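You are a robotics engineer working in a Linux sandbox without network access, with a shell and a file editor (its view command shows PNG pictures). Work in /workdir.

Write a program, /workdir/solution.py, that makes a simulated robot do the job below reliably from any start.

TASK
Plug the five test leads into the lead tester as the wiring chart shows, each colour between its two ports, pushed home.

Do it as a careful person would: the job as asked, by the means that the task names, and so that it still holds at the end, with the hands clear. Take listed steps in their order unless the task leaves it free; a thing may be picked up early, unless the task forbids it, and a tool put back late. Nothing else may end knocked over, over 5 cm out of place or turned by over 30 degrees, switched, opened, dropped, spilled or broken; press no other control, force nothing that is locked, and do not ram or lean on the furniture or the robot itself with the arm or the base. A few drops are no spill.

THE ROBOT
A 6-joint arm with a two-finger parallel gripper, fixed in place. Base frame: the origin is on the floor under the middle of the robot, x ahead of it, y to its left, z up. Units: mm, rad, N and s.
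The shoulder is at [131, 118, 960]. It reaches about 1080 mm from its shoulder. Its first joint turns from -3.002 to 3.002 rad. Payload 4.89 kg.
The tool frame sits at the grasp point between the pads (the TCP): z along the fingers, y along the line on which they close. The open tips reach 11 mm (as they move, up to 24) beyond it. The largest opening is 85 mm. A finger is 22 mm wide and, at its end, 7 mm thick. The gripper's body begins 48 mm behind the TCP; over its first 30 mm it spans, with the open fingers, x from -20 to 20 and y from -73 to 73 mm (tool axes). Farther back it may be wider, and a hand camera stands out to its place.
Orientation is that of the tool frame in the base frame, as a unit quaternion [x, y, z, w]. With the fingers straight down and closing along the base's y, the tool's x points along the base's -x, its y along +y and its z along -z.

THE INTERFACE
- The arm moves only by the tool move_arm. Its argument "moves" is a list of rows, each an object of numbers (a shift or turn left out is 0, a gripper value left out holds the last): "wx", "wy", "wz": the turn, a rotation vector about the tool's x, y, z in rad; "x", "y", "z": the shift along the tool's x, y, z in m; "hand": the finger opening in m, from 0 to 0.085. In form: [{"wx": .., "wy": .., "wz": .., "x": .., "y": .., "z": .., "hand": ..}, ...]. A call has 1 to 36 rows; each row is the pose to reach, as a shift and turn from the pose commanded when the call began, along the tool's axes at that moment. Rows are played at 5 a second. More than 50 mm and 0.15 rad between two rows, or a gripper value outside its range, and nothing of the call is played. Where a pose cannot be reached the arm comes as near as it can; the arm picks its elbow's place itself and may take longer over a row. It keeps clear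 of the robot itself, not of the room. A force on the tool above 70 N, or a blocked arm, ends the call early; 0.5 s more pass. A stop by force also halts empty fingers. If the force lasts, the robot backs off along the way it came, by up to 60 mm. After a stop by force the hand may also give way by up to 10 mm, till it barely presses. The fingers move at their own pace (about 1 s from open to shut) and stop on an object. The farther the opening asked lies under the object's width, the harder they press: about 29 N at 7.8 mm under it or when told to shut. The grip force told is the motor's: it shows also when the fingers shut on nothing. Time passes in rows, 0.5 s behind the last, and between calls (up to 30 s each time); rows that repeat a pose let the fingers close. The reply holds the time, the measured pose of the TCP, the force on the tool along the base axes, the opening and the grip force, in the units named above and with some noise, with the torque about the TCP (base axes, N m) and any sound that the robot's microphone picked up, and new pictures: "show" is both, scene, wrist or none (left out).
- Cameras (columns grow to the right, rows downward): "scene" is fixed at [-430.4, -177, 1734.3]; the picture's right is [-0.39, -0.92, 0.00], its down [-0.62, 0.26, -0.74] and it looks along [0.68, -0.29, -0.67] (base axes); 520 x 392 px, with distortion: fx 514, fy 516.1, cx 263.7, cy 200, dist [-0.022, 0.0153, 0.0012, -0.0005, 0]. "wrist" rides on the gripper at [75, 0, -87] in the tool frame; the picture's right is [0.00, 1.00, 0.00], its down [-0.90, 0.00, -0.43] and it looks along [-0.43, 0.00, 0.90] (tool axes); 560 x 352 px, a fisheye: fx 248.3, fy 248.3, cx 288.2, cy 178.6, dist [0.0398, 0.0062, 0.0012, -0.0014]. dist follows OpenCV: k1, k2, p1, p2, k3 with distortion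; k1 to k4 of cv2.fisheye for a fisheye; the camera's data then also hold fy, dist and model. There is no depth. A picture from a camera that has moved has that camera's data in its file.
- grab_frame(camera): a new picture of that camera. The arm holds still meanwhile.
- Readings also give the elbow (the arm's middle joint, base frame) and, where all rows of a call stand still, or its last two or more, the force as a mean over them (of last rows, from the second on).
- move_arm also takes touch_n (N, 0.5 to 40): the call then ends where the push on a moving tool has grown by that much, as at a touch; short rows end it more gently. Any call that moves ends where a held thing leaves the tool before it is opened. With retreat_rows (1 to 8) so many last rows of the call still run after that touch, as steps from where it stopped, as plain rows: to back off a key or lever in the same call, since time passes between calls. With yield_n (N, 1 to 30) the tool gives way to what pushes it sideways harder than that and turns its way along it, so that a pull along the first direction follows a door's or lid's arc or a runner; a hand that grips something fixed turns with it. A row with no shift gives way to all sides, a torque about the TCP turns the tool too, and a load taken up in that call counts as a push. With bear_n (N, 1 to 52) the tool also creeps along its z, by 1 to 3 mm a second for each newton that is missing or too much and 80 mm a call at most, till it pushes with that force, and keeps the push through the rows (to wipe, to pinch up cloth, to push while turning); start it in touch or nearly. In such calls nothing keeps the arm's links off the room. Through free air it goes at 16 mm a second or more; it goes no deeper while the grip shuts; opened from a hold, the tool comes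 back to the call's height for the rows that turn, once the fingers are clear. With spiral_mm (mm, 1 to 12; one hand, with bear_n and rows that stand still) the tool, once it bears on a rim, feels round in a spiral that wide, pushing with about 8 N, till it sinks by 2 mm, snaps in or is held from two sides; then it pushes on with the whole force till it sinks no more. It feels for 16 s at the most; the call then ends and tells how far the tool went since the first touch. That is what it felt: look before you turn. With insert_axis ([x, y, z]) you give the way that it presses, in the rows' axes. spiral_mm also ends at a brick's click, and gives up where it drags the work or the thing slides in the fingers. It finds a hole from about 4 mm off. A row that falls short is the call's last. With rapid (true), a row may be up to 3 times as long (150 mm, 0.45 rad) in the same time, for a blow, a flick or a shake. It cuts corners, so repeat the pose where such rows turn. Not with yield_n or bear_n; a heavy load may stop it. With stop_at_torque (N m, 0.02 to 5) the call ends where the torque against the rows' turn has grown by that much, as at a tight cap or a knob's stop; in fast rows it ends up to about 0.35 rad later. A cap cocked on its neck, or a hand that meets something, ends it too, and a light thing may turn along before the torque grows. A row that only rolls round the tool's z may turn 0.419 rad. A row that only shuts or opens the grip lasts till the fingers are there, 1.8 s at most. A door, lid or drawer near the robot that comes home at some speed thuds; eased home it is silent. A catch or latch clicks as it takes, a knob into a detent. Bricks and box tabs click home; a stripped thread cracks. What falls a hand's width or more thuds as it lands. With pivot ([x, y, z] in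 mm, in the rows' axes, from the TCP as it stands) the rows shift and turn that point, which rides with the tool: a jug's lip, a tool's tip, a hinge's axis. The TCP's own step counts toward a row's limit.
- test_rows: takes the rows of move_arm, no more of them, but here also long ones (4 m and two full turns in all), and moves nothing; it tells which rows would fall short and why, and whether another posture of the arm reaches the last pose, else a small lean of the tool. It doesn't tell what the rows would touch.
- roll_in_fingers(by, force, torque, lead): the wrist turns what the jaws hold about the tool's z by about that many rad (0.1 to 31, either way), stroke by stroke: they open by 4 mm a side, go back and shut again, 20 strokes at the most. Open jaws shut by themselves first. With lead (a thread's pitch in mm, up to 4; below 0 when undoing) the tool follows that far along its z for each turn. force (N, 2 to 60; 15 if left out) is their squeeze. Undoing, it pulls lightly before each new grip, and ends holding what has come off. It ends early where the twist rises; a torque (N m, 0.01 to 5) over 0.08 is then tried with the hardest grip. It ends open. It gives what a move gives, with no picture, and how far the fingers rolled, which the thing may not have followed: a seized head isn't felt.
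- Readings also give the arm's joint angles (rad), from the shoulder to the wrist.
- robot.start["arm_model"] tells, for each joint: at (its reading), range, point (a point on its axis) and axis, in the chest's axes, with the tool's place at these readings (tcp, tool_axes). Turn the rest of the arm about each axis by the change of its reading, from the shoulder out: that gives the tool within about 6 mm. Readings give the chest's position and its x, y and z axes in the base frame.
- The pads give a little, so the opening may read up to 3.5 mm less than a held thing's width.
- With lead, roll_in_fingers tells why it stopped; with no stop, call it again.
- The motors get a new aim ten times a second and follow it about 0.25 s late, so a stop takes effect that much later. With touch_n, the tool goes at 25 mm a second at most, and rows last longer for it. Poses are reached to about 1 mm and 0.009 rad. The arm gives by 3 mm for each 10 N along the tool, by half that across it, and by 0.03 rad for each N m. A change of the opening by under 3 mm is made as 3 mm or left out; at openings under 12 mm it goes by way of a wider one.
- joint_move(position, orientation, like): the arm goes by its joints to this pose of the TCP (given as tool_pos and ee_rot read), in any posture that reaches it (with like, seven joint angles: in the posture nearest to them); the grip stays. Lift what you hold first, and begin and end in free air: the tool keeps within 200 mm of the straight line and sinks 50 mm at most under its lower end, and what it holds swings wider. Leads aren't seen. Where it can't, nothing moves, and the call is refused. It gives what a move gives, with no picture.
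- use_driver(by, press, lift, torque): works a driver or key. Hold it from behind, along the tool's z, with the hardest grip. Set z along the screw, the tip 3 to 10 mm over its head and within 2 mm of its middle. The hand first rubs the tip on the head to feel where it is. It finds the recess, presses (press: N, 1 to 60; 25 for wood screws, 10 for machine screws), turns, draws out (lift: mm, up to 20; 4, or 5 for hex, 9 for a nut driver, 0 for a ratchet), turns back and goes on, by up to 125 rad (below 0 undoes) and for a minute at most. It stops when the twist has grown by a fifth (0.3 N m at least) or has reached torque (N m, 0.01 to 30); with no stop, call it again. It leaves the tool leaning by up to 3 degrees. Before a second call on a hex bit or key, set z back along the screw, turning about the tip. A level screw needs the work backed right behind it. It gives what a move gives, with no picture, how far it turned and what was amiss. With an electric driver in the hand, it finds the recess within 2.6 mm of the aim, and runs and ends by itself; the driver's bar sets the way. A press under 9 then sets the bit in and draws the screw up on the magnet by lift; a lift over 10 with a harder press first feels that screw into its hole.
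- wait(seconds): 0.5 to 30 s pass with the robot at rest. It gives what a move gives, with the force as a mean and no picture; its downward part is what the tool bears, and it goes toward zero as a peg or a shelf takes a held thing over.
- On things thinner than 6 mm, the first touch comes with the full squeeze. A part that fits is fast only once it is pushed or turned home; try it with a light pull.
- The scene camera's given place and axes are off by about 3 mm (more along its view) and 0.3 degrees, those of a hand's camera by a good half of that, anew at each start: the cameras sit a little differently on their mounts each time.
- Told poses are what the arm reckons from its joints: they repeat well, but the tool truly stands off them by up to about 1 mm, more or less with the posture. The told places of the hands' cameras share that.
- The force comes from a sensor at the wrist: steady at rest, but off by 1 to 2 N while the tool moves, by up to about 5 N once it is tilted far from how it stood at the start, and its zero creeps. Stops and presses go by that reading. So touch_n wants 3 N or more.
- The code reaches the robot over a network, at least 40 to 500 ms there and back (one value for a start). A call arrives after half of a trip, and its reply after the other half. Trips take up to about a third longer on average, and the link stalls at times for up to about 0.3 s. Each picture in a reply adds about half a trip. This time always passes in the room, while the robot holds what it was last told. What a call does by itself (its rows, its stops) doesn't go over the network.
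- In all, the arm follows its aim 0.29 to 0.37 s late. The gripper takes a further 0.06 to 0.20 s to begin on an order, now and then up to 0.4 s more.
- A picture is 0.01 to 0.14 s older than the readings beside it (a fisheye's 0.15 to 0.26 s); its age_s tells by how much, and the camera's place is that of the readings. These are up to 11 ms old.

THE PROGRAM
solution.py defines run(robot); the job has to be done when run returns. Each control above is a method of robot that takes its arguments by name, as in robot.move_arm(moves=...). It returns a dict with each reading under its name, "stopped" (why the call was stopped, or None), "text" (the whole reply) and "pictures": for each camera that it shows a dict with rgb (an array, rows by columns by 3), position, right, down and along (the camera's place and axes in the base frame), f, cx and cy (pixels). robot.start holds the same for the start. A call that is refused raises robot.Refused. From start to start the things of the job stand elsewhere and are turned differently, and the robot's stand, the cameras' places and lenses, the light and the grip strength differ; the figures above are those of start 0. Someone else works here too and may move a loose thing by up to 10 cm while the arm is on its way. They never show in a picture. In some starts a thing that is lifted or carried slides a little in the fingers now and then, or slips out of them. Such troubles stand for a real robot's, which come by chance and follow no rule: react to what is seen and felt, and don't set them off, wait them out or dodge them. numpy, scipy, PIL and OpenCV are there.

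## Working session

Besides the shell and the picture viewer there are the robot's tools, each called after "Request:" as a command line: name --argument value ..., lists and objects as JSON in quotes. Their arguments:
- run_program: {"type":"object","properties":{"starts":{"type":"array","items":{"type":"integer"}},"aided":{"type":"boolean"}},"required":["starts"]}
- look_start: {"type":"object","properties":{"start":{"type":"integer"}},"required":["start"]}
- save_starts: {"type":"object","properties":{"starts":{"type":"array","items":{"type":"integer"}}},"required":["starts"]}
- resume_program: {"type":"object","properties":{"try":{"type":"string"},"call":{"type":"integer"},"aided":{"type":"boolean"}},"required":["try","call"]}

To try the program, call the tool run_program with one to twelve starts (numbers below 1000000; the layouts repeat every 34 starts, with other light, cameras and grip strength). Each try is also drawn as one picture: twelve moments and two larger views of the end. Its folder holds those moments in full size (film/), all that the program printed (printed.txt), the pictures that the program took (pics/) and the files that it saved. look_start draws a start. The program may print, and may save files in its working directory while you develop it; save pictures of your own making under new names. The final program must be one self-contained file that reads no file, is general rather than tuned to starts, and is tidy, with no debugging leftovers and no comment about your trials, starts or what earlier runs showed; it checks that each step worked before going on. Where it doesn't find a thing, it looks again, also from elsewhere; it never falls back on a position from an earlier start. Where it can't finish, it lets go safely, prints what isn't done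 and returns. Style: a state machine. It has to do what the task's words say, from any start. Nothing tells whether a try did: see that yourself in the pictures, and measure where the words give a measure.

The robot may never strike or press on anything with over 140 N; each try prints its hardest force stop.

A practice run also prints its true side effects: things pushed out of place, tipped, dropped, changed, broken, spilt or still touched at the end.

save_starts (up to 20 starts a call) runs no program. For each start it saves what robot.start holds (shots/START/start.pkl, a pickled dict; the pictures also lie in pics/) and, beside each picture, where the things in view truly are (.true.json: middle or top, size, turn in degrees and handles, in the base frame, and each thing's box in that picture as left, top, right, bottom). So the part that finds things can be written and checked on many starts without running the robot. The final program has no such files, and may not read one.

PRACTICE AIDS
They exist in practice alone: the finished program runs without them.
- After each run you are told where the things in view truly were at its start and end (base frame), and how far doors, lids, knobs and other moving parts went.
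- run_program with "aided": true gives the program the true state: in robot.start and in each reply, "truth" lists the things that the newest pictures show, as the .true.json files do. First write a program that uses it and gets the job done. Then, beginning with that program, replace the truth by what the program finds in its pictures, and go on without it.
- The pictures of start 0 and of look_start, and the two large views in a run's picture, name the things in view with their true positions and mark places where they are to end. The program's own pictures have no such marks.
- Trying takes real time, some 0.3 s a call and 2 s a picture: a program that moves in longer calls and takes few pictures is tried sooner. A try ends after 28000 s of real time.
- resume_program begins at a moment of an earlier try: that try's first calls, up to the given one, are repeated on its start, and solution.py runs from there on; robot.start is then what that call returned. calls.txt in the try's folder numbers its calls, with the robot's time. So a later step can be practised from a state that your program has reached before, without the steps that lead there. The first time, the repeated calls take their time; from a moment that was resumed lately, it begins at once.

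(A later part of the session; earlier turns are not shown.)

Request:
run_program --starts '[1122,1140,1151,1139,1153,1144,1154,1143,1124,1129,1133,1147]'

```text
start 1122: the program ran to its end; ended at 770 s after 258 calls; force stops 0; side effects: none; picture: runs/052_start1122/film.png
truly, at the start (base frame, mm): yellow test lead middle [453.0, -448.0, 743.0]; yellow lead plug middle [531.0, -541.0, 746.0], turned -151.0 degrees; yellow lead plug middle [491.0, -563.0, 746.0], turned -151.0 degrees; blue test lead middle [591.0, -413.0, 743.0]; blue lead plug middle [632.0, -527.0, 746.0], turned -171.0 degrees; blue lead plug middle [586.0, -534.0, 746.0], turned -171.0 degrees; red test lead middle [315.0, -522.0, 743.0]; red lead plug middle [363.0, -634.0, 746.0], turned -168.0 degrees; red lead plug middle [318.0, -644.0, 746.0], turned -168.0 degrees; green test lead middle [510.0, -537.0, 745.0]; green lead plug middle [541.0, -653.0, 746.0], turned -177.0 degrees; green lead plug middle [495.0, -655.0, 746.0], turned -177.0 degrees; black test lead middle [226.0, -538.0, 743.0]; black lead plug middle [259.0, -655.0, 746.0], turned -175.0 degrees; black lead plug middle [213.0, -659.0, 746.0], turned -175.0 degrees; housing carton middle [-5.0, -572.0, 751.0], turned -96.0 degrees
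truly, at the end (base frame, mm): yellow test lead middle [483.0, -580.0, 759.0]; yellow lead plug middle [633.0, -672.0, 780.0], turned -180.0 degrees; yellow lead plug middle [349.0, -673.0, 780.0], turned 180.0 degrees; blue test lead middle [423.0, -616.0, 768.0]; blue lead plug middle [261.0, -673.0, 780.0], turned 180.0 degrees; blue lead plug middle [589.0, -673.0, 780.0], turned -180.0 degrees; red test lead middle [432.0, -596.0, 771.0]; red lead plug middle [545.0, -673.0, 780.0], turned 0.0 degrees; red lead plug middle [393.0, -672.0, 779.0], turned -180.0 degrees; green test lead middle [368.0, -598.0, 771.0]; green lead plug middle [217.0, -672.0, 780.0], turned 179.0 degrees; green lead plug middle [501.0, -672.0, 780.0], turned 180.0 degrees; black test lead middle [377.0, -573.0, 764.0]; black lead plug middle [305.0, -673.0, 780.0], turned 180.0 degrees; black lead plug middle [457.0, -672.0, 780.0], turned -180.0 degrees; wiring chart middle [416.0, -913.0, 873.0], turned 180.0 degrees
red plug was laid down to be taken afresh; red plug was laid down to be taken afresh; red plug was laid down to be taken afresh; All five leads are plugged in.
survey 14 search 0 take 13 align 14 push 10 park 3 press 1 pics 107 cpu 57

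start 1140: the program ran to its end; ended at 1588 s after 478 calls; force stops 1, the hardest at 70 N; side effects: none; picture: runs/052_start1140/film.png
truly, at the start (base frame, mm): yellow test lead middle [573.0, -475.0, 743.0]; yellow lead plug middle [577.0, -597.0, 746.0], turned 171.0 degrees; yellow lead plug middle [531.0, -590.0, 746.0], turned 171.0 degrees; blue test lead middle [702.0, -470.0, 743.0]; blue lead plug middle [706.0, -591.0, 746.0], turned 171.0 degrees; blue lead plug middle [660.0, -584.0, 746.0], turned 171.0 degrees; red test lead middle [418.0, -381.0, 743.0]; red lead plug middle [427.0, -503.0, 746.0], turned 173.0 degrees; red lead plug middle [381.0, -497.0, 746.0], turned 173.0 degrees; green test lead middle [467.0, -478.0, 743.0]; green lead plug middle [450.0, -598.0, 746.0], turned 162.0 degrees; green lead plug middle [406.0, -584.0, 746.0], turned 162.0 degrees; black test lead middle [195.0, -479.0, 743.0]; black lead plug middle [256.0, -585.0, 746.0], turned -161.0 degrees; black lead plug middle [212.0, -600.0, 746.0], turned -161.0 degrees; wire spool middle [80.0, -607.0, 751.0], turned 0.0 degrees
truly, at the end (base frame, mm): yellow test lead middle [538.0, -530.0, 758.0]; yellow lead plug middle [683.0, -622.0, 780.0], turned -179.0 degrees; yellow lead plug middle [399.0, -622.0, 780.0], turned 179.0 degrees; blue test lead middle [475.0, -549.0, 767.0]; blue lead plug middle [311.0, -622.0, 780.0], turned 0.0 degrees; blue lead plug middle [638.0, -622.0, 780.0], turned -177.0 degrees; red test lead middle [477.0, -544.0, 769.0]; red lead plug middle [443.0, -623.0, 780.0], turned 180.0 degrees; red lead plug middle [595.0, -622.0, 780.0], turned 180.0 degrees; green test lead middle [420.0,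 -545.0, 760.0]; green lead plug middle [551.0, -622.0, 780.0], turned -180.0 degrees; green lead plug middle [267.0, -622.0, 780.0], turned 180.0 degrees; black test lead middle [426.0, -544.0, 787.0]; black lead plug middle [355.0, -622.0, 780.0], turned -180.0 degrees; black lead plug middle [507.0, -622.0, 780.0], turned 180.0 degrees; wiring chart middle [505.0, -839.0, 873.0], turned 178.0 degrees
yellow plug was laid down to be taken afresh; Port D has lost its plug.; yellow plug was laid down to be taken afresh; red plug was laid down to be taken afresh; red plug was laid down to be taken afresh; red plug was laid down to be taken afresh; Port A has lost its plug.; fingers shut on something else; red plug was laid down to be taken afresh; red plug was laid down to be taken afresh; red plug was laid down to be taken afresh; red plug was laid down to be taken afresh; red plug was laid down to be taken afresh; red plug was laid down to be taken afresh; All five leads are plugged in.
survey 26 search 0 take 24 align 13 push 12 park 11 press 3 pics 203 cpu 107

start 1151: the program ran to its end; ended at 572 s after 184 calls; force stops 0; side effects: none; picture: runs/052_start1151/film.png
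truly, at the start (base frame, mm): yellow test lead middle [569.0, -524.0, 743.0]; yellow lead plug middle [608.0, -640.0, 746.0], turned -172.0 degrees; yellow lead plug middle [563.0, -646.0, 746.0], turned -172.0 degrees; blue test lead middle [761.0, -481.0, 741.0]; blue lead plug middle [710.0, -592.0, 746.0], turned 144.0 degrees; blue lead plug middle [673.0, -565.0, 746.0], turned 144.0 degrees; red test lead middle [404.0, -471.0, 743.0]; red lead plug middle [395.0, -593.0, 746.0], turned 165.0 degrees; red lead plug middle [350.0, -581.0, 746.0], turned 165.0 degrees; green test lead middle [469.0, -541.0, 743.0]; green lead plug middle [468.0, -662.0, 746.0], turned 169.0 degrees; green lead plug middle [423.0, -654.0, 746.0], turned 169.0 degrees; black test lead middle [213.0, -511.0, 743.0]; black lead plug middle [263.0, -623.0, 746.0], turned -167.0 degrees; black lead plug middle [218.0, -633.0, 746.0], turned -167.0 degrees; red lock tub middle [110.0, -502.0, 751.0], turned 180.0 degrees
truly, at the end (base frame, mm): yellow test lead middle [552.0, -589.0, 759.0]; yellow lead plug middle [683.0, -673.0, 780.0], turned -180.0 degrees; yellow lead plug middle [399.0, -673.0, 780.0], turned 180.0 degrees; blue test lead middle [476.0, -605.0, 772.0]; blue lead plug middle [311.0, -673.0, 780.0], turned 180.0 degrees; blue lead plug middle [639.0, -673.0, 780.0], turned -180.0 degrees; red test lead middle [500.0, -569.0, 757.0]; red lead plug middle [595.0, -673.0, 780.0], turned -180.0 degrees; red lead plug middle [443.0, -673.0, 780.0], turned -180.0 degrees; green test lead middle [422.0, -583.0, 759.0]; green lead plug middle [551.0, -673.0, 780.0], turned -180.0 degrees; green lead plug middle [267.0, -673.0, 780.0], turned 180.0 degrees;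 black test lead middle [432.0, -569.0, 763.0]; black lead plug middle [355.0, -672.0, 780.0], turned 180.0 degrees; black lead plug middle [507.0, -672.0, 780.0], turned -180.0 degrees; wiring chart middle [401.0, -906.0, 873.0], turned -177.0 degrees
All five leads are plugged in.
survey 11 search 0 take 10 align 10 push 10 park 0 press 0 pics 81 cpu 47

start 1139: the program ran to its end; ended at 529 s after 181 calls; force stops 0; side effects: none; picture: runs/052_start1139/film.png
truly, at the start (base frame, mm): yellow test lead middle [559.0, -585.0, 743.0]; yellow lead plug middle [530.0, -704.0, 746.0], turned 156.0 degrees; yellow lead plug middle [489.0, -684.0, 746.0], turned 158.0 degrees; blue test lead middle [594.0, -510.0, 744.0]; blue lead plug middle [669.0, -608.0, 746.0], turned -152.0 degrees; blue lead plug middle [628.0, -626.0, 746.0], turned -154.0 degrees; red test lead middle [249.0, -589.0, 745.0]; red lead plug middle [346.0, -654.0, 746.0], turned -141.0 degrees; red lead plug middle [305.0, -705.0, 746.0], turned -149.0 degrees; green test lead middle [387.0, -557.0, 743.0]; green lead plug middle [438.0, -668.0, 746.0], turned -166.0 degrees; green lead plug middle [394.0, -679.0, 746.0], turned -166.0 degrees; black test lead middle [241.0, -572.0, 743.0]; black lead plug middle [236.0, -693.0, 747.0], turned 169.0 degrees; black lead plug middle [193.0, -683.0, 746.0], turned 173.0 degrees; red lock tub middle [60.0, -552.0, 751.0], turned 180.0 degrees
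truly, at the end (base frame, mm): yellow test lead middle [472.0, -636.0, 762.0]; yellow lead plug middle [633.0, -723.0, 780.0], turned -180.0 degrees; yellow lead plug middle [349.0, -723.0, 780.0], turned -180.0 degrees; blue test lead middle [425.0, -652.0, 773.0]; blue lead plug middle [261.0, -723.0, 780.0], turned 180.0 degrees; blue lead plug middle [589.0, -722.0, 780.0], turned -180.0 degrees; red test lead middle [455.0, -630.0, 760.0]; red lead plug middle [393.0, -723.0, 780.0], turned 180.0 degrees; red lead plug middle [545.0, -723.0, 780.0], turned -180.0 degrees; green test lead middle [377.0, -641.0, 761.0]; green lead plug middle [501.0, -722.0, 780.0], turned 180.0 degrees; green lead plug middle [217.0, -723.0, 780.0], turned 180.0 degrees; black test lead middle [386.0, -623.0, 763.0]; black lead plug middle [305.0, -722.0, 780.0], turned 180.0 degrees; black lead plug middle [457.0, -723.0, 780.0], turned -180.0 degrees; wiring chart middle [427.0, -937.0, 873.0], turned -179.0 degrees
All five leads are plugged in.
survey 11 search 0 take 10 align 10 push 10 park 0 press 0 pics 81 cpu 49

start 1153: the program ran to its end; ended at 697 s after 228 calls; force stops 0; side effects: none; picture: runs/052_start1153/film.png
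truly, at the start (base frame, mm): yellow test lead middle [537.0, -451.0, 745.0]; yellow lead plug middle [587.0, -562.0, 746.0], turned -167.0 degrees; yellow lead plug middle [543.0, -573.0, 746.0], turned -166.0 degrees; blue test lead middle [639.0, -351.0, 742.0]; blue lead plug middle [675.0, -467.0, 746.0], turned -174.0 degrees; blue lead plug middle [629.0, -472.0, 746.0], turned -174.0 degrees; red test lead middle [403.0, -385.0, 743.0]; red lead plug middle [432.0, -504.0, 746.0], turned -177.0 degrees; red lead plug middle [386.0, -506.0, 746.0], turned -177.0 degrees; green test lead middle [512.0, -487.0, 743.0]; green lead plug middle [477.0, -604.0, 746.0], turned 152.0 degrees; green lead plug middle [437.0, -582.0, 746.0], turned 152.0 degrees; black test lead middle [257.0, -470.0, 743.0]; black lead plug middle [283.0, -589.0, 746.0], turned -179.0 degrees; black lead plug middle [237.0, -590.0, 746.0], turned -179.0 degrees
truly, at the end (base frame, mm): yellow test lead middle [542.0, -530.0, 760.0]; yellow lead plug middle [683.0, -623.0, 780.0], turned -180.0 degrees; yellow lead plug middle [399.0, -622.0, 780.0], turned 180.0 degrees; blue test lead middle [476.0, -543.0, 766.0]; blue lead plug middle [639.0, -623.0, 780.0], turned -180.0 degrees; blue lead plug middle [311.0, -623.0, 780.0], turned 180.0 degrees; red test lead middle [503.0, -512.0, 759.0]; red lead plug middle [595.0, -623.0, 780.0], turned -180.0 degrees; red lead plug middle [443.0, -622.0, 780.0], turned -180.0 degrees; green test lead middle [411.0, -530.0, 761.0]; green lead plug middle [551.0, -623.0, 780.0], turned -180.0 degrees; green lead plug middle [267.0, -623.0, 780.0], turned 180.0 degrees; black test lead middle [429.0, -521.0, 761.0]; black lead plug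 middle [355.0, -623.0, 780.0], turned 180.0 degrees; black lead plug middle [507.0, -623.0, 780.0], turned -180.0 degrees; wiring chart middle [428.0, -847.0, 873.0], turned 175.0 degrees
blue plug was laid down to be taken afresh; Port 3 has lost its plug.; All five leads are plugged in.
survey 13 search 0 take 12 align 11 push 11 park 1 press 1 pics 102 cpu 55

start 1144: the program ran to its end; ended at 611 s after 215 calls; force stops 0; side effects: none; picture: runs/052_start1144/film.png
truly, at the start (base frame, mm): yellow test lead middle [502.0, -510.0, 744.0]; yellow lead plug middle [532.0, -636.0, 746.0], turned -172.0 degrees; yellow lead plug middle [510.0, -617.0, 746.0], turned -157.0 degrees; blue test lead middle [715.0, -602.0, 741.0]; blue lead plug middle [658.0, -710.0, 746.0], turned 141.0 degrees; blue lead plug middle [622.0, -681.0, 746.0], turned 141.0 degrees; red test lead middle [244.0, -540.0, 744.0]; red lead plug middle [330.0, -636.0, 746.0], turned -146.0 degrees; red lead plug middle [290.0, -641.0, 746.0], turned -138.0 degrees; green test lead middle [437.0, -583.0, 743.0]; green lead plug middle [425.0, -705.0, 746.0], turned 173.0 degrees; green lead plug middle [382.0, -690.0, 746.0], turned 162.0 degrees; black test lead middle [240.0, -545.0, 744.0]; black lead plug middle [227.0, -666.0, 746.0], turned 161.0 degrees; black lead plug middle [183.0, -653.0, 746.0], turned 163.0 degrees
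truly, at the end (base frame, mm): yellow test lead middle [489.0, -628.0, 762.0]; yellow lead plug middle [633.0, -723.0, 780.0], turned -180.0 degrees; yellow lead plug middle [349.0, -723.0, 780.0], turned 180.0 degrees; blue test lead middle [425.0, -649.0, 771.0]; blue lead plug middle [261.0, -723.0, 780.0], turned 180.0 degrees; blue lead plug middle [589.0, -723.0, 780.0], turned -180.0 degrees; red test lead middle [451.0, -628.0, 762.0]; red lead plug middle [545.0, -723.0, 780.0], turned 0.0 degrees; red lead plug middle [393.0, -723.0, 780.0], turned 0.0 degrees; green test lead middle [364.0, -630.0, 761.0]; green lead plug middle [501.0, -723.0, 780.0], turned -180.0 degrees; green lead plug middle [217.0, -723.0, 780.0], turned 180.0 degrees; black test lead middle [383.0, -610.0, 758.0]; black lead plug middle [457.0, -723.0, 780.0], turned -180.0 degrees; black lead plug middle [305.0, -723.0, 780.0], turned 180.0 degrees; wiring chart middle [395.0, -960.0, 873.0], turned 179.0 degrees
red plug was laid down to be taken afresh; All five leads are plugged in.
survey 12 search 0 take 11 align 11 push 10 park 1 press 1 pics 95 cpu 53

start 1154: the program ran to its end; ended at 520 s after 187 calls; force stops 0; side effects: none; picture: runs/052_start1154/film.png
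truly, at the start (base frame, mm): yellow test lead middle [554.0, -530.0, 743.0]; yellow lead plug middle [575.0, -651.0, 746.0], turned 179.0 degrees; yellow lead plug middle [529.0, -650.0, 746.0], turned 179.0 degrees; blue test lead middle [733.0, -579.0, 743.0]; blue lead plug middle [683.0, -690.0, 746.0], turned 145.0 degrees; blue lead plug middle [645.0, -663.0, 746.0], turned 145.0 degrees; red test lead middle [414.0, -542.0, 743.0]; red lead plug middle [404.0, -664.0, 746.0], turned 164.0 degrees; red lead plug middle [359.0, -651.0, 746.0], turned 164.0 degrees; green test lead middle [490.0, -611.0, 744.0]; green lead plug middle [558.0, -713.0, 746.0], turned 173.0 degrees; green lead plug middle [512.0, -707.0, 746.0], turned 173.0 degrees; black test lead middle [264.0, -476.0, 743.0]; black lead plug middle [326.0, -581.0, 746.0], turned -160.0 degrees; black lead plug middle [283.0, -596.0, 746.0], turned -160.0 degrees; red lock tub middle [110.0, -552.0, 751.0], turned 180.0 degrees
truly, at the end (base frame, mm): yellow test lead middle [527.0, -632.0, 761.0]; yellow lead plug middle [683.0, -722.0, 780.0], turned -180.0 degrees; yellow lead plug middle [399.0, -723.0, 780.0], turned -180.0 degrees; blue test lead middle [474.0, -653.0, 766.0]; blue lead plug middle [311.0, -723.0, 780.0], turned 180.0 degrees; blue lead plug middle [639.0, -723.0, 780.0], turned -180.0 degrees; red test lead middle [486.0, -634.0, 763.0]; red lead plug middle [443.0, -722.0, 780.0], turned -180.0 degrees; red lead plug middle [595.0, -723.0, 780.0], turned -180.0 degrees; green test lead middle [413.0, -654.0, 766.0]; green lead plug middle [551.0, -723.0, 780.0], turned 180.0 degrees; green lead plug middle [267.0, -722.0, 780.0], turned 180.0 degrees; black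 test lead middle [430.0, -620.0, 763.0]; black lead plug middle [355.0, -723.0, 780.0], turned 180.0 degrees; black lead plug middle [507.0, -723.0, 780.0], turned -180.0 degrees; wiring chart middle [439.0, -969.0, 873.0], turned -179.0 degrees
All five leads are plugged in.
survey 11 search 0 take 10 align 11 push 10 park 0 press 0 pics 82 cpu 47

start 1143: the program ran to its end; ended at 1094 s after 364 calls; force stops 0; side effects: none; picture: runs/052_start1143/film.png
truly, at the start (base frame, mm): yellow test lead middle [571.0, -382.0, 743.0]; yellow lead plug middle [652.0, -474.0, 746.0], turned -149.0 degrees; yellow lead plug middle [612.0, -497.0, 746.0], turned -149.0 degrees; blue test lead middle [693.0, -414.0, 743.0]; blue lead plug middle [737.0, -528.0, 746.0], turned -170.0 degrees; blue lead plug middle [692.0, -536.0, 746.0], turned -170.0 degrees; red test lead middle [451.0, -418.0, 745.0]; red lead plug middle [416.0, -534.0, 747.0], turned 158.0 degrees; red lead plug middle [401.0, -523.0, 746.0], turned 162.0 degrees; green test lead middle [453.0, -432.0, 744.0]; green lead plug middle [547.0, -515.0, 746.0], turned -144.0 degrees; green lead plug middle [504.0, -539.0, 746.0], turned -139.0 degrees; black test lead middle [337.0, -329.0, 743.0]; black lead plug middle [343.0, -451.0, 746.0], turned 172.0 degrees; black lead plug middle [298.0, -445.0, 746.0], turned 172.0 degrees; red lock tub middle [160.0, -402.0, 751.0], turned 180.0 degrees
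truly, at the end (base frame, mm): yellow test lead middle [591.0, -481.0, 758.0]; yellow lead plug middle [733.0, -572.0, 780.0], turned -180.0 degrees; yellow lead plug middle [449.0, -572.0, 780.0], turned 180.0 degrees; blue test lead middle [521.0, -498.0, 772.0]; blue lead plug middle [361.0, -573.0, 780.0], turned 0.0 degrees; blue lead plug middle [689.0, -572.0, 780.0], turned 180.0 degrees; red test lead middle [540.0, -470.0, 766.0]; red lead plug middle [645.0, -572.0, 780.0], turned -180.0 degrees; red lead plug middle [493.0, -572.0, 780.0], turned 180.0 degrees; green test lead middle [457.0, -488.0, 756.0]; green lead plug middle [601.0, -572.0, 780.0], turned -180.0 degrees; green lead plug middle [317.0, -573.0, 780.0], turned 180.0 degrees; black test lead middle [481.0, -467.0, 756.0]; black lead plug middle [557.0, -572.0, 779.0], turned -180.0 degrees; black lead plug middle [405.0, -573.0, 780.0], turned 180.0 degrees; wiring chart middle [484.0, -827.0, 873.0], turned 178.0 degrees
red plug was laid down to be taken afresh; red plug was laid down to be taken afresh; fingers met something on their way down; red plug was laid down to be taken afresh; red plug was laid down to be taken afresh; Port D has lost its plug.; fingers met something on their way down; blue plug was laid down to be taken afresh; fingers met something on their way down; All five leads are plugged in.
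survey 21 search 0 take 19 align 12 push 11 park 5 press 3 pics 157 cpu 84

start 1124: the program ran to its end; ended at 504 s after 180 calls; force stops 0; side effects: none; picture: runs/052_start1124/film.png
truly, at the start (base frame, mm): yellow test lead middle [727.0, -427.0, 743.0]; yellow lead plug middle [712.0, -548.0, 746.0], turned 162.0 degrees; yellow lead plug middle [668.0, -534.0, 746.0], turned 162.0 degrees; blue test lead middle [843.0, -384.0, 743.0]; blue lead plug middle [829.0, -505.0, 746.0], turned 162.0 degrees; blue lead plug middle [785.0, -491.0, 746.0], turned 162.0 degrees; red test lead middle [455.0, -392.0, 743.0]; red lead plug middle [501.0, -505.0, 746.0], turned -169.0 degrees; red lead plug middle [456.0, -514.0, 746.0], turned -169.0 degrees; green test lead middle [624.0, -403.0, 743.0]; green lead plug middle [590.0, -520.0, 746.0], turned 153.0 degrees; green lead plug middle [549.0, -499.0, 746.0], turned 153.0 degrees; black test lead middle [312.0, -443.0, 743.0]; black lead plug middle [347.0, -560.0, 746.0], turned -174.0 degrees; black lead plug middle [301.0, -564.0, 746.0], turned -174.0 degrees; housing carton middle [145.0, -472.0, 751.0], turned -96.0 degrees
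truly, at the end (base frame, mm): yellow test lead middle [644.0, -481.0, 760.0]; yellow lead plug middle [783.0, -572.0, 780.0], turned -180.0 degrees; yellow lead plug middle [499.0, -573.0, 780.0], turned 180.0 degrees; blue test lead middle [577.0, -502.0, 771.0]; blue lead plug middle [411.0, -573.0, 780.0], turned 180.0 degrees; blue lead plug middle [739.0, -573.0, 780.0], turned -180.0 degrees; red test lead middle [605.0, -481.0, 759.0]; red lead plug middle [543.0, -573.0, 780.0], turned 180.0 degrees; red lead plug middle [695.0, -573.0, 780.0], turned -180.0 degrees; green test lead middle [513.0, -480.0, 760.0]; green lead plug middle [651.0, -573.0, 780.0], turned -180.0 degrees; green lead plug middle [367.0, -572.0, 780.0], turned 180.0 degrees; black test lead middle [529.0, -470.0, 766.0]; black lead plug middle [455.0, -573.0, 780.0], turned 180.0 degrees; black lead plug middle [607.0, -573.0, 780.0], turned -180.0 degrees; wiring chart middle [622.0, -799.0, 873.0], turned 177.0 degrees
All five leads are plugged in.
survey 11 search 0 take 10 align 10 push 10 park 0 press 0 pics 81 cpu 45

start 1129: the program ran to its end; ended at 512 s after 184 calls; force stops 0; side effects: none; picture: runs/052_start1129/film.png
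truly, at the start (base frame, mm): yellow test lead middle [573.0, -399.0, 743.0]; yellow lead plug middle [586.0, -524.0, 746.0], turned -179.0 degrees; yellow lead plug middle [553.0, -513.0, 746.0], turned -175.0 degrees; blue test lead middle [584.0, -483.0, 743.0]; blue lead plug middle [602.0, -594.0, 746.0], turned 172.0 degrees; blue lead plug middle [558.0, -609.0, 746.0], turned 175.0 degrees; red test lead middle [344.0, -432.0, 743.0]; red lead plug middle [384.0, -548.0, 746.0], turned -172.0 degrees; red lead plug middle [338.0, -554.0, 746.0], turned -172.0 degrees; green test lead middle [496.0, -482.0, 743.0]; green lead plug middle [498.0, -599.0, 746.0], turned 171.0 degrees; green lead plug middle [452.0, -599.0, 746.0], turned 167.0 degrees; black test lead middle [193.0, -485.0, 743.0]; black lead plug middle [243.0, -597.0, 746.0], turned -167.0 degrees; black lead plug middle [198.0, -607.0, 746.0], turned -167.0 degrees; wire spool middle [80.0, -607.0, 751.0], turned 0.0 degrees
truly, at the end (base frame, mm): yellow test lead middle [535.0, -536.0, 763.0]; yellow lead plug middle [683.0, -622.0, 780.0], turned -179.0 degrees; yellow lead plug middle [399.0, -622.0, 780.0], turned 180.0 degrees; blue test lead middle [481.0, -544.0, 766.0]; blue lead plug middle [639.0, -622.0, 780.0], turned -180.0 degrees; blue lead plug middle [311.0, -623.0, 780.0], turned 180.0 degrees; red test lead middle [500.0, -531.0, 762.0]; red lead plug middle [443.0, -623.0, 780.0], turned 180.0 degrees; red lead plug middle [595.0, -622.0, 780.0], turned -180.0 degrees; green test lead middle [411.0, -530.0, 761.0]; green lead plug middle [551.0, -623.0, 780.0], turned -180.0 degrees; green lead plug middle [267.0, -623.0, 780.0], turned 180.0 degrees; black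 test lead middle [434.0, -522.0, 761.0]; black lead plug middle [355.0, -623.0, 780.0], turned 180.0 degrees; black lead plug middle [507.0, -623.0, 780.0], turned 180.0 degrees; wiring chart middle [508.0, -862.0, 873.0], turned -179.0 degrees
All five leads are plugged in.
survey 11 search 0 take 10 align 10 push 10 park 0 press 0 pics 81 cpu 45

start 1133: the program ran to its end; ended at 617 s after 182 calls; force stops 0; side effects: none; picture: runs/052_start1133/film.png
truly, at the start (base frame, mm): yellow test lead middle [574.0, -515.0, 743.0]; yellow lead plug middle [580.0, -637.0, 746.0], turned 172.0 degrees; yellow lead plug middle [534.0, -630.0, 746.0], turned 172.0 degrees; blue test lead middle [735.0, -488.0, 743.0]; blue lead plug middle [731.0, -609.0, 746.0], turned 167.0 degrees; blue lead plug middle [686.0, -599.0, 746.0], turned 167.0 degrees; red test lead middle [371.0, -528.0, 743.0]; red lead plug middle [390.0, -648.0, 746.0], turned 178.0 degrees; red lead plug middle [344.0, -646.0, 746.0], turned 178.0 degrees; green test lead middle [443.0, -453.0, 743.0]; green lead plug middle [470.0, -572.0, 746.0], turned -178.0 degrees; green lead plug middle [424.0, -573.0, 746.0], turned -178.0 degrees; black test lead middle [315.0, -448.0, 743.0]; black lead plug middle [301.0, -569.0, 746.0], turned 163.0 degrees; black lead plug middle [257.0, -555.0, 746.0], turned 163.0 degrees; blue clip tub middle [35.0, -462.0, 751.0], turned 180.0 degrees
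truly, at the end (base frame, mm): yellow test lead middle [543.0, -580.0, 760.0]; yellow lead plug middle [683.0, -673.0, 780.0], turned -180.0 degrees; yellow lead plug middle [399.0, -673.0, 780.0], turned 180.0 degrees; blue test lead middle [476.0, -607.0, 772.0]; blue lead plug middle [311.0, -673.0, 780.0], turned 180.0 degrees; blue lead plug middle [639.0, -673.0, 780.0], turned -180.0 degrees; red test lead middle [507.0, -577.0, 758.0]; red lead plug middle [443.0, -672.0, 780.0], turned 180.0 degrees; red lead plug middle [595.0, -673.0, 780.0], turned -180.0 degrees; green test lead middle [420.0, -581.0, 762.0]; green lead plug middle [551.0, -672.0, 780.0], turned -180.0 degrees; green lead plug middle [267.0, -673.0, 780.0], turned 180.0 degrees; black test lead middle [432.0, -570.0, 764.0]; black lead plug middle [355.0, -673.0, 780.0], turned 180.0 degrees; black lead plug middle [507.0, -673.0, 780.0], turned -180.0 degrees; wiring chart middle [504.0, -901.0, 873.0], turned 178.0 degrees
All five leads are plugged in.
survey 11 search 0 take 10 align 10 push 10 park 0 press 0 pics 81 cpu 42

start 1147: the program ran to its end; ended at 551 s after 180 calls; force stops 0; side effects: none; picture: runs/052_start1147/film.png
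truly, at the start (base frame, mm): yellow test lead middle [606.0, -544.0, 743.0]; yellow lead plug middle [577.0, -662.0, 746.0], turned 156.0 degrees; yellow lead plug middle [535.0, -644.0, 746.0], turned 156.0 degrees; blue test lead middle [732.0, -510.0, 743.0]; blue lead plug middle [706.0, -629.0, 746.0], turned 156.0 degrees; blue lead plug middle [664.0, -611.0, 746.0], turned 156.0 degrees; red test lead middle [419.0, -560.0, 744.0]; red lead plug middle [386.0, -679.0, 746.0], turned 154.0 degrees; red lead plug middle [345.0, -656.0, 746.0], turned 155.0 degrees; green test lead middle [437.0, -536.0, 744.0]; green lead plug middle [490.0, -644.0, 746.0], turned -167.0 degrees; green lead plug middle [457.0, -654.0, 746.0], turned -156.0 degrees; black test lead middle [317.0, -472.0, 743.0]; black lead plug middle [333.0, -593.0, 746.0], turned 177.0 degrees; black lead plug middle [287.0, -590.0, 746.0], turned 177.0 degrees; red lock tub middle [110.0, -552.0, 751.0], turned 180.0 degrees
truly, at the end (base frame, mm): yellow test lead middle [550.0, -634.0, 761.0]; yellow lead plug middle [683.0, -723.0, 780.0], turned -180.0 degrees; yellow lead plug middle [399.0, -723.0, 780.0], turned -180.0 degrees; blue test lead middle [477.0, -649.0, 773.0]; blue lead plug middle [311.0, -723.0, 780.0], turned 180.0 degrees; blue lead plug middle [639.0, -722.0, 780.0], turned -180.0 degrees; red test lead middle [499.0, -628.0, 760.0]; red lead plug middle [443.0, -723.0, 780.0], turned 180.0 degrees; red lead plug middle [595.0, -723.0, 780.0], turned -180.0 degrees; green test lead middle [414.0, -630.0, 761.0]; green lead plug middle [551.0, -723.0, 780.0], turned -180.0 degrees; green lead plug middle [267.0, -723.0, 780.0], turned 180.0 degrees; black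 test lead middle [440.0, -610.0, 759.0]; black lead plug middle [507.0, -723.0, 780.0], turned 180.0 degrees; black lead plug middle [355.0, -723.0, 780.0], turned 180.0 degrees; wiring chart middle [416.0, -967.0, 873.0], turned 178.0 degrees
All five leads are plugged in.
survey 11 search 0 take 10 align 10 push 10 park 0 press 0 pics 81 cpu 44
```

```bash
cd /workdir/runs/052_start1140; ls; grep -n -i "force\b\|70 N\|blocked" log.txt | head; grep -v TOUCH log.txt | grep -n -i "stop\|above\|too" | head
```

```text
calls.txt
film
film.png
log.txt
pics
pics.pkl
printed.txt
scenes.pkl
solution.py
581:   #294 t967.1 [28.4 31.6 22.3] F [4.6 1.4 0. ] w 3.6 10.2  stopped in row 2: the force on the tool passed its
32:      plug black >C q0.77 [ 46.5 219.3 -34.8] h19 p-1.8 r-0 | cost 0.0 behind 7.5 open 27 entry None tool [ 59.  223.6 -12.8] h19 p-14.4 r-0 PIC 10
70:      plug green >E q0.81 [ 48.   68.7 -34.6] h-19 p-0.6 r1 | cost 0.0 behind 7.5 open 27 entry None tool [ 60.   64.4 -12.7] h-19 p-13.2 r1 PIC 17
107:      plug blue >2 q0.73 [  48.  -185.2  -34. ] h-9 p-0.5 r-0 | cost 0.0 behind 7.5 open 27 entry None tool [  60.3 -187.2  -12.9] h-9 p-13.1 r-0 PIC 24
143:      plug blue >D q0.81 [  40.6 -230.6  -34. ] h-9 p-0.9 r2 | cost 0.0 behind 7.5 open 27 entry None tool [  53.1 -232.9  -12.5] h-8 p-13.5 r1 PIC 31
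179:      plug yellow >1 q0.74 [  35.7 -101.9  -34. ] h-9 p-0.2 r3 | cost 0.0 behind 7.5 open 27 entry None tool [  47.9 -104.3  -12.5] h-9 p-12.8 r1 PIC 38
214:      plug yellow >1 q0.64 [  51.8 -173.2  -18.9] h17 p21.8 r-8 | cost 2.6 behind 83 open 17 entry None tool [ 124.  -138.6    0.7] h18 p0.0 r0 PIC 47
243:      plug yellow >1 q0.77 [  79.8 -208.4  -34.1] h4 p-1.0 r-2 | cost 0.0 behind 7.5 open 27 entry None tool [  92.5 -207.1  -12.5] h4 p-13.6 r-1 PIC 53
278:      plug yellow >B q0.77 [ 42.3 -55.9 -34.3] h-18 p-1.0 r2 | cost 0.0 behind 7.5 open 27 entry None tool [ 54.3 -60.2 -12.6] h-18 p-13.6 r1 PIC 60
312:      plug red >3 q0.75 [134.9  93.7 -34.2] h-7 p-0.7 r-0 | cost 0.0 behind 7.5 open 27 entry None tool [147.4  92.2 -12.9] h-7 p-13.3 r-0 PIC 67
345:      plug green >4 q0.77 [ 19.   10.2 -34.2] h-18 p1.0 r2 | cost 0.3 behind 7.5 open 23 entry None tool [ 33.3   5.2 -12.1] h-17 p-19.0 r1 PIC 74
```

```bash
cd /workdir/tmp; cat pk.py; python3 pk.py 052_start1140; cat ../src/g_arm.py
```

```text
import sys,re
L=open(f'/workdir/runs/{sys.argv[1]}/log.txt').read().split('== survey')
for k,r in enumerate(L[1:int(sys.argv[2])+1 if len(sys.argv)>2 else None],1):
    m=re.search(r'^      plug (\w+ >\w) q(\S+) \[(.*?)\] (h\S+) p(\S+) (r\S+) \| cost (\S+) behind (\S+).*PIC (\d+)',r,re.M)
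    if not m: print(k,*re.findall(r'^>> (.*)',r,re.M)); continue
    s=re.search(r'free_spot \[(.*?)\] (h\S+)',r); t=r[r.index('== take'):] if '== take' in r else ''
    w=re.findall(r' w (\S+) ([2-9]\d)',t); stops=[]; st=''
    for l in t.split('\n'):
        if l.startswith('=='): st=l.split()[1]
        if ('TOUCH' in l and st not in('push','align')) or 'out of' in l or 'pop' in l or 'force on' in l or 'left' in l: stops.append(st)
    f=lambda a:','.join(f'{float(x):.0f}' for x in a.split())
    print(k,m[1],m[2],f(m[3]),m[4],m[6],'c'+m[7],'b'+m[8],'P'+m[9],'w'+(w[0][0] if w else '-'),f'-> {f(s[1])[:-4]} {s[2]}' if s else '',*stops,*[x.replace('Trying again: ','').replace('the ','')[:28] for x in re.findall(r'^>> (.*)',r,re.M) if 'laid' not in x])
1 black >C 0.77 46,219,-35 h19 r-0 c0.0 b7.5 P10 w15.1  The black plug is in port C.
2 green >E 0.81 48,69,-35 h-19 r1 c0.0 b7.5 P17 w15.1  The green plug is in port E.
3 blue >2 0.73 48,-185,-34 h-9 r-0 c0.0 b7.5 P24 w14.8  The blue plug is in port 2.
4 blue >D 0.81 41,-231,-34 h-9 r2 c0.0 b7.5 P31 w14.8  The blue plug is in port D.
5 yellow >1 0.74 36,-102,-34 h-9 r3 c0.0 b7.5 P38 w15.1 -> 85,-197 h24 carry park
6 yellow >1 0.64 52,-173,-19 h17 r-8 c2.6 b83 P47 w2.0 -> 109,-197 h-23 park Port D has lost its plug.
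7 yellow >1 0.77 80,-208,-34 h4 r-2 c0.0 b7.5 P53 w15.1  The yellow plug is in port 1
8 yellow >B 0.77 42,-56,-34 h-18 r2 c0.0 b7.5 P60 w15.1  The yellow plug is in port B
9 red >3 0.75 135,94,-34 h-7 r-0 c0.0 b7.5 P67 w15.1  The red plug is in port 3.
10 green >4 0.77 19,10,-34 h-18 r2 c0.3 b7.5 P74 w15.1  The green plug is in port 4.
11 red >A 0.79 15,31,-34 h-52 r3 c2.6 b83 P81 w3.2 -> 61,-5 h-38 park
12 red >A 0.79 58,12,-32 h-34 r-87 c0.8 b-4 P87 w12.1 -> 245,131 h-122
13 red >A 0.82 244,124,-28 h-132 r-64 c0.0 b4 P93 w12.1 -> 253,187 h-118 park
14 blue >D 0.68 98,170,-33 h-109 r-2 c1.6 b7.5 P99 w0.0  The blue plug is in port D.
15 black >5 0.71 29,265,-35 h-22 r1 c0.7 b7.5 P106 w15.1  The black plug is in port 5.
16 red >A 0.73 239,95,-31 h-88 r8 c0.0 b7.5 P113 w15.1  release release The red plug is in port A.
17 Port A has lost its plug.
18 red >A 0.50 43,23,-28 h23 r-37 c7.5 b133 P151 w0.0  fingers shut on something el
19 red >A 0.66 40,30,-30 h18 r-28 c8.6 b4 P157 w0.0 -> 181,27 h63 park
20 red >A 0.67 123,36,-14 h18 r-87 c2.6 b83 P163 w2.7 -> 197,35 h-1
21 red >A 0.66 139,-38,-27 h63 r11 c1.9 b43 P169 w2.4 -> 229,27 h-74
22 red >A 0.66 145,-6,-26 h73 r1 c1.8 b7.5 P175 w0.0 -> 253,35 h-74
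23 red >A 0.79 166,37,-31 h-17 r-61 c0.7 b4 P182 w0.0 -> 213,147 h-115
24 red >A 0.81 214,147,-28 h-102 r-38 c0.0 b7.5 P189 w18.4 -> 165,179 h-104
25 red >A 0.84 165,179,-29 h-88 r-45 c0.0 b7.5 P195 w15.1  The red plug is in port A.
26 All five leads are plugged in.
# ---------------------------------------------------------------- the arm

def tool_pose(reply):
    return Pose(reply["tool_pos"], Rotation.from_quat(reply["ee_rot"]).as_matrix())


class Arm:
    """Moves the tool through poses given in a frame of choice, and keeps track of its aim."""

    def __init__(self, robot):
        self.robot = robot
        self.frame = Pose()
        self.reply = robot.start
        self.heard = ""
        self.camera_error = np.zeros(3)
        self.aim = self.measured
        self.aim_readings = 1

        model = robot.start["arm_model"]
        points, axes = np.array(model["point"]), np.array(model["axis"])
        in_plane = points - np.outer(points @ axes[1], axes[1])
        self.shoulder = points[0] + robot.start["chest position"]
        self.side_offset = (points[6] - points[0]) @ axes[1]
        self.wrist_offset = (points[6] - points[5]) @ axes[5]
        self.hand_length = (model["tcp"] - points[5]) @ axes[6]
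        self.length = np.linalg.norm(np.diff(in_plane[[1, 3, 4]], axis=0), axis=1).sum()
        self.roll_range = model["range"][6]

    @property
    def measured(self):
        return tool_pose(self.reply)

    @property
    def pose(self):
        return self.frame.inverse() @ self.measured

    @property
    def width(self):
        return self.reply["gripper_width"]

    @property
    def grips(self):
        return self.reply["gripper_force"] > 5 and self.width > 1.5

    @property
    def force(self):
        return np.array(self.reply.get("mean force", self.reply["force"])) @ self.frame.R

    def slack(self, pose):
        """How much farther the arm could stretch than this pose needs."""
        tool = self.frame @ pose
        wrist = tool.apply([0, 0, -self.hand_length]) - self.shoulder
        swing = np.arctan2(wrist[1], wrist[0]) - np.arctan2(self.side_offset, np.hypot(*wrist[:2]))
        side = turn(z=swing)[:, 1]
        link = np.cross(side, tool.R[:, 2])
        end = wrist - self.side_offset * side - self.wrist_offset * link / np.linalg.norm(link)
        return self.length - np.linalg.norm(end)

    def path(self, poses, pace):
        """Steps from the aim through the poses, turning the way that the last joint allows."""
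        steps, here, roll = [], self.aim, self.reply["joint angles"][6]
        for pose in poses:
            step = here.step_to(self.frame @ pose)
            if abs(step[5]) > 1.5 and not self.roll_range[0] < roll + step[5] < self.roll_range[1]:
                step[3:] *= 1 - 2 * np.pi / np.linalg.norm(step[3:])
            count = int(max(np.linalg.norm(step[:3]) / pace, np.linalg.norm(step[3:]) / 0.13)) + 1
            steps += [here.stepped(step * (k + 1) / count) for k in range(count)]
            here, roll = steps[-1], roll + step[5]
        return steps

    def rows(self, steps):
        return [dict(zip(("x", "y", "z", "wx", "wy", "wz"),
                         (self.aim.step_to(step) / [1e3, 1e3, 1e3, 1, 1, 1]).tolist())) for step in steps]

    def reaches(self, *poses):
        """Whether the arm could go through the poses."""
        steps = self.path(poses, 40)
        stride = len(steps) // 20 + 1
        return "would fall short" not in self.robot.test_rows(moves=self.rows(steps[::-stride][::-1]))["text"]

    def move(self, *poses, hand=None, pace=40.0, hold=0, show="none", **stops):
        """Goes through the poses; False if something ended the move early."""
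        steps = self.path(poses, pace) or [self.aim]
        steps += steps[-1:] * hold
        self.heard = ""
        while steps:
            part, steps = steps[:22], steps[22:]
            rows = self.rows(part)
            if hand is not None:
                rows[0]["hand"] = hand / 1e3
            self.reply = self.robot.move_arm(moves=rows, show="none" if steps else show, **stops)
            self.heard += " ".join(line for line in self.reply["text"].split("\n") if line.startswith("heard"))
            if self.reply["stopped"] or "out of reach" in self.reply["text"]:
                self.aim, self.aim_readings = self.measured, 0
                return False
            self.aim = part[-1]
        if hold and np.linalg.norm(self.force) < 4:
            self.aim_readings = min(self.aim_readings + 1, 4)
            self.aim = self.aim.stepped(self.aim.step_to(self.measured) / self.aim_readings)
        return True

    def look(self, *poses, **options):
        """Goes through the poses and takes a picture with the hand's camera."""
        if not self.move(*poses, hold=2, show="wrist", **options):
            self.move(hold=1, show="wrist")
        picture = self.reply["pictures"]["wrist"]
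        picture = dict(picture, position=picture["position"] + self.camera_error)
        return View(picture, self.frame, self.measured, self.width)

    def correct_camera(self, shift):
        """Things truly stand this far from where the hand's camera showed them, and so does the frame."""
        self.camera_error = self.camera_error + self.frame.R @ shift
        self.frame = self.frame @ Pose(shift)

    def in_reach(self, pose, target):
        """The pose, swung about the target towards the robot as far as it takes to reach it."""
        towards = (self.frame.local(self.shoulder) - pose.p) * [1, 1, 0]
        axis = np.cross([0, 0, 1], towards) / np.linalg.norm(towards)
        for angle in np.arange(0, 0.8, 0.05):
            swing = turn(*(axis * angle))
            swung = Pose(target + swing @ (pose.p - target), swing @ pose.R)
            swung.p[2] = max(swung.p[2], pose.p[2] + 40 * angle)
            if self.slack(swung) > 20:
                break
        return swung
```

```bash
cd /workdir/runs/052_start1140; sed -n 545,625p log.txt | cut -c1-190; grep -n "^ *29[3-5]\b" calls.txt | cut -c1-400
```

```text
   #271 t902.1 [236.1  93.   22.9] F [ 0.1 -1.  -0.3] w 15.1 38.0  
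== carry (call 271)
   #272 t910.6 [80.9 32.5 47.5] F [-0.1  0.4 -0.8] w 15.1 37.5  
== align (call 272)
   #273 t912.3 [49.5 43.3 28.3] F [ 0.   0.  -0.9] w 15.1 37.8 PIC 114 
      fit_held q0.51 moved [ 1.42  0.14 -0.16  0.07  1.47 -0.54]
      held [-5.6 -0.  18.1] h1 p-11.1 r0 depth -21.5 
== push (call 273)
   #274 t914.5 [31.4 32.2 16.4] F [ 0.5  0.2 -0.5] w 15.1 37.8  
   #275 t918.4 [18.5 31.6 17.5] F [ 1.8 -0.1  1.6] w 15.1 38.4  heard: snap stopped in row 16: TOUCH; the commanded pose now l
      held [-5.6 -0.  18.1] h1 p-11.1 r0 depth 9.0 
== release (call 275)
   #276 t920.1 [18.8 31.6 16.5] F [0.6 0.  0.1] w 24.5 0.0  
   #277 t923.9 [28.2 31.8 80.5] F [ 0.5  0.4 -3.1] w 24.5 0.1  stopped in row 9: TOUCH; the commanded pose now li
   #278 t927.5 [21.3 16.8 31.9] F [-0.1  1.8 -1.1] w 46.1 0.0  
   #279 t930.8 [27.9 32.2 78. ] F [ 0.8  0.3 -3.2] w 45.2 0.1  stopped in row 7: TOUCH; the commanded pose now li
   #280 t934.5 [21.6 45.6 32. ] F [ 0.7 -2.1 -0.3] w 45.2 0.0  
   #281 t937.7 [28.6 31.1 87. ] F [ 0.7  0.4 -5. ] w 44.4 0.0  
>> The red plug is in port A.
== survey (call 281)
   #282 t940.0 [  85.1 -110.5  150.4] F [ 0.4 -0.6 -0.3] w 84.8 0.0 PIC 115 
   #283 t942.4 [174.7  25.  160.5] F [ 0.1  0.3 -0.5] w 84.8 0.1 PIC 116 
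   #284 t944.8 [ 85.2 174.7 150.1] F [-0.2 -0.1 -0.2] w 84.8 0.1 PIC 117 
      ports 1:-0.2/0.65 2:0.3/0.76 3:0.3/0.71 4:-0.2/0.72 5:-0.2/0.56 A:1.6/0.43 B:0.1/0.55 C:0.1/0.50 D:-0.1/0.69 E:-0.4/0.66
== check_all (call 284)
   #285 t947.1 [ 10.1 170.9  95.3] F [-0.9 -0.  -0.7] w 84.8 0.1 PIC 118 
   #286 t949.1 [ 9.9 59.9 94.8] F [-0.3 -0.5 -0.5] w 84.8 0.1 PIC 119 
   #287 t951.1 [  9.5 -59.8  95. ] F [-0.6 -0.6 -0.6] w 84.8 0.0 PIC 120 
   #288 t953.2 [   9.9 -169.8   94.9] F [-0.7 -0.5 -0.7] w 84.8 0.2 PIC 121 
   #289 t955.7 [ 24.9 -17.9  90.1] F [-0.2  0.6 -0.5] w 84.8 0.0 PIC 122 
   #290 t957.5 [-25.   31.9  95.4] F [-0.2 -0.3 -0.3] w 84.8 0.1 PIC 123 
   #291 t959.3 [25.3 82.  89.8] F [-0.   0.4 -0.6] w 84.8 0.1 PIC 124 
      ports 1:0.1/0.66 2:0.5/0.65 3:-0.0/0.69 4:-0.2/0.67 5:-0.3/0.62 A:1.9/0.43 B:0.1/0.63 C:0.5/0.59 D:-0.0/0.75 E:-0.1/0.64
== press (call 291)
   #292 t961.6 [35.  32.3 59. ] F [-1.3 -0.1 -0.5] w 25.2 0.1  
   #293 t964.7 [23.9 31.9 18.2] F [-0.4  0.3 -0.4] w 25.2 0.8  
   #294 t967.1 [28.4 31.6 22.3] F [4.6 1.4 0. ] w 3.6 10.2  stopped in row 2: the force on the tool passed its
   #295 t969.6 [28.6 31.7 22.8] F [ 0.1  0.7 -0. ] w 24.8 0.1  
   #296 t973.1 [42.1 30.4 81.8] F [-0.8  0.3 -1.2] w 24.8 0.1  
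== check_all (call 296)
   #297 t975.2 [  9.8 168.2  88.6] F [-0.3  0.  -0.7] w 84.8 0.0 PIC 125 
   #298 t977.2 [10.6 59.  92. ] F [-0.2 -0.7 -0.8] w 84.8 0.1 PIC 126 
   #299 t979.2 [ 10.  -61.1  93.1] F [-0.7 -1.  -1. ] w 84.8 0.1 PIC 127 
   #300 t981.2 [  10.2 -170.6   93.5] F [-0.4 -0.5 -0.6] w 84.8 0.1 PIC 128 
   #301 t983.7 [ 24.5 -17.7  89.2] F [-0.3  0.4 -1.3] w 84.8 0.1 PIC 129 
   #302 t985.5 [-25.2  31.5  94.6] F [ 0.   0.1 -0.4] w 84.8 0.0 PIC 130 
   #303 t987.3 [25.  81.9 89.4] F [-0.4  0.4 -1. ] w 84.8 0.1 PIC 131 
      ports 1:-0.0/0.65 2:0.4/0.68 3:-0.1/0.67 4:-0.1/0.65 5:-0.1/0.62 A:4.0/0.54 B:0.1/0.63 C:0.9/0.67 D:-0.0/0.74 E:-0.2/0.62
== press (call 303)
   #304 t989.6 [ 33.7 120.5  59.1] F [-0.9  0.2 -0.8] w 25.2 0.1  
   #305 t992.7 [ 23.4 119.4  17.9] F [-0.8 -0.1 -0.8] w 25.2 0.0  
   #306 t994.6 [ 23.5 119.3  17.8] F [-0.4 -0.  -0.7] w 15.1 38.0  
   #307 t996.7 [ 22.3 119.6  18.2] F [ 0.4  0.3 -0.6] w 15.1 37.7  stopped in row 7: TOUCH; the commanded pose now li
   #308 t998.4 [ 22.3 119.6  18.2] F [-0.6  0.3 -0.9] w 24.8 0.1  
   #309 t1002.1 [ 34.3 120.4  86.4] F [-0.9  0.5 -1. ] w 24.8 0.0  
== check_all (call 309)
   #310 t1003.8 [ 10.3 170.3  95.2] F [-0.4  0.1 -0.9] w 85.2 0.2 PIC 132 
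   #311 t1005.8 [10.1 60.5 94.3] F [-0.8 -0.5 -0.5] w 85.2 0.0 PIC 133 
   #312 t1008.0 [  9.4 -59.8  95.2] F [-0.4 -0.3 -0.3] w 85.2 0.1 PIC 134 
   #313 t1010.0 [   9.7 -169.6   95.1] F [-0.4 -0.2 -0.7] w 85.2 0.0 PIC 135 
   #314 t1012.5 [ 25.1 -18.3  89.9] F [-0.2  0.1 -0.7] w 85.2 0.1 PIC 136 
   #315 t1014.3 [-24.6  31.7  94.8] F [ 0.2 -0.3 -0.2] w 85.2 0.1 PIC 137 
   #316 t1016.1 [24.9 82.2 90.1] F [-0.1  0.  -0.8] w 85.2 0.0 PIC 138 
      ports 1:-0.0/0.68 2:0.5/0.67 3:-0.1/0.70 4:-0.2/0.61 5:-0.2/0.65 A:4.1/0.53 B:0.0/0.66 C:-0.1/0.67 D:0.0/0.72 E:-0.2/0.62
== press (call 316)
   #317 t1018.5 [37.4 31.9 59.3] F [-1.1  0.1 -0.6] w 24.8 0.1  
   #318 t1021.5 [26.2 32.5 18.9] F [-0.5  0.3 -0.7] w 24.8 0.1  heard: pop 
   #319 t1023.2 [26.2 32.4 18.9] F [-0.6  0.2 -0.5] w 0.0 30.2  
   #320 t1025.1 [26.2 32.4 19. ] F [-0.5  0.4 -0.6] w 24.8 0.1  
   #321 t1028.8 [38.5 32.3 86.7] F [-0.7  0.5 -1.2] w 24.8 0.1  
== check_all (call 321)
   #322 t1030.8 [ 10.6 170.2  94.7] F [-0.3  0.1 -0.6] w 84.8 0.1 PIC 139 
   #323 t1032.8 [10.  60.  94.5] F [-0.6 -0.5 -0.6] w 84.8 0.0 PIC 140 
   #324 t1034.9 [ 10.  -60.   94.5] F [-0.9 -0.8 -0.2] w 84.8 0.0 PIC 141 
   #325 t1036.9 [  10.  -169.9   94.8] F [-0.3 -1.  -0.4] w 84.8 0.1 PIC 142 
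   #326 t1039.5 [ 25.2 -18.2  89.7] F [-0.4 -0.1 -0.6] w 84.8 0.2 PIC 143 
   #327 t1041.2 [-25.1  32.3  95.4] F [-0.4 -0.1 -0.2] w 84.8 0.0 PIC 144 
   #328 t1043.0 [25.3 81.6 90.2] F [ 0.   0.  -0.5] w 84.8 0.0 PIC 145 
>> Port A has lost its plug.
      ports 1:-0.2/0.66 2:0.4/0.69 3:-0.0/0.70 4:-0.3/0.72 5:-0.2/0.66 B:-0.0/0.72 C:-0.1/0.72 D:-0.1/0.73 E:-0.2/0.63
== survey (call 328)
293:293 964.7 s move_arm
294:294 967.1 s move_arm
295:295 969.6 s move_arm
```

```bash
cd /workdir/tmp; cat m2.py; python3 m2.py 052_start1140 3 114 122 123 124 129 130
```

```text
import sys,cv2,numpy as np,glob,os
run=sys.argv[1]; ids=[int(a) for a in sys.argv[3:]]; cols=int(sys.argv[2])
fs=sorted(glob.glob(f'/workdir/runs/{run}/pics/*.png'),key=lambda f:int(os.path.basename(f).split('_')[0]))[1:]
ims=[]
for i in ids:
    im=cv2.imread(fs[i]); im=cv2.resize(im,(560,352))[:270,30:-30].copy(); cv2.putText(im,str(i),(5,20),0,0.7,(0,0,255),2); ims.append(im)
while len(ims)%cols: ims.append(np.zeros_like(ims[0]))
cv2.imwrite('/workdir/tmp/m.png',np.vstack([np.hstack(ims[k:k+cols]) for k in range(0,len(ims),cols)]))
```

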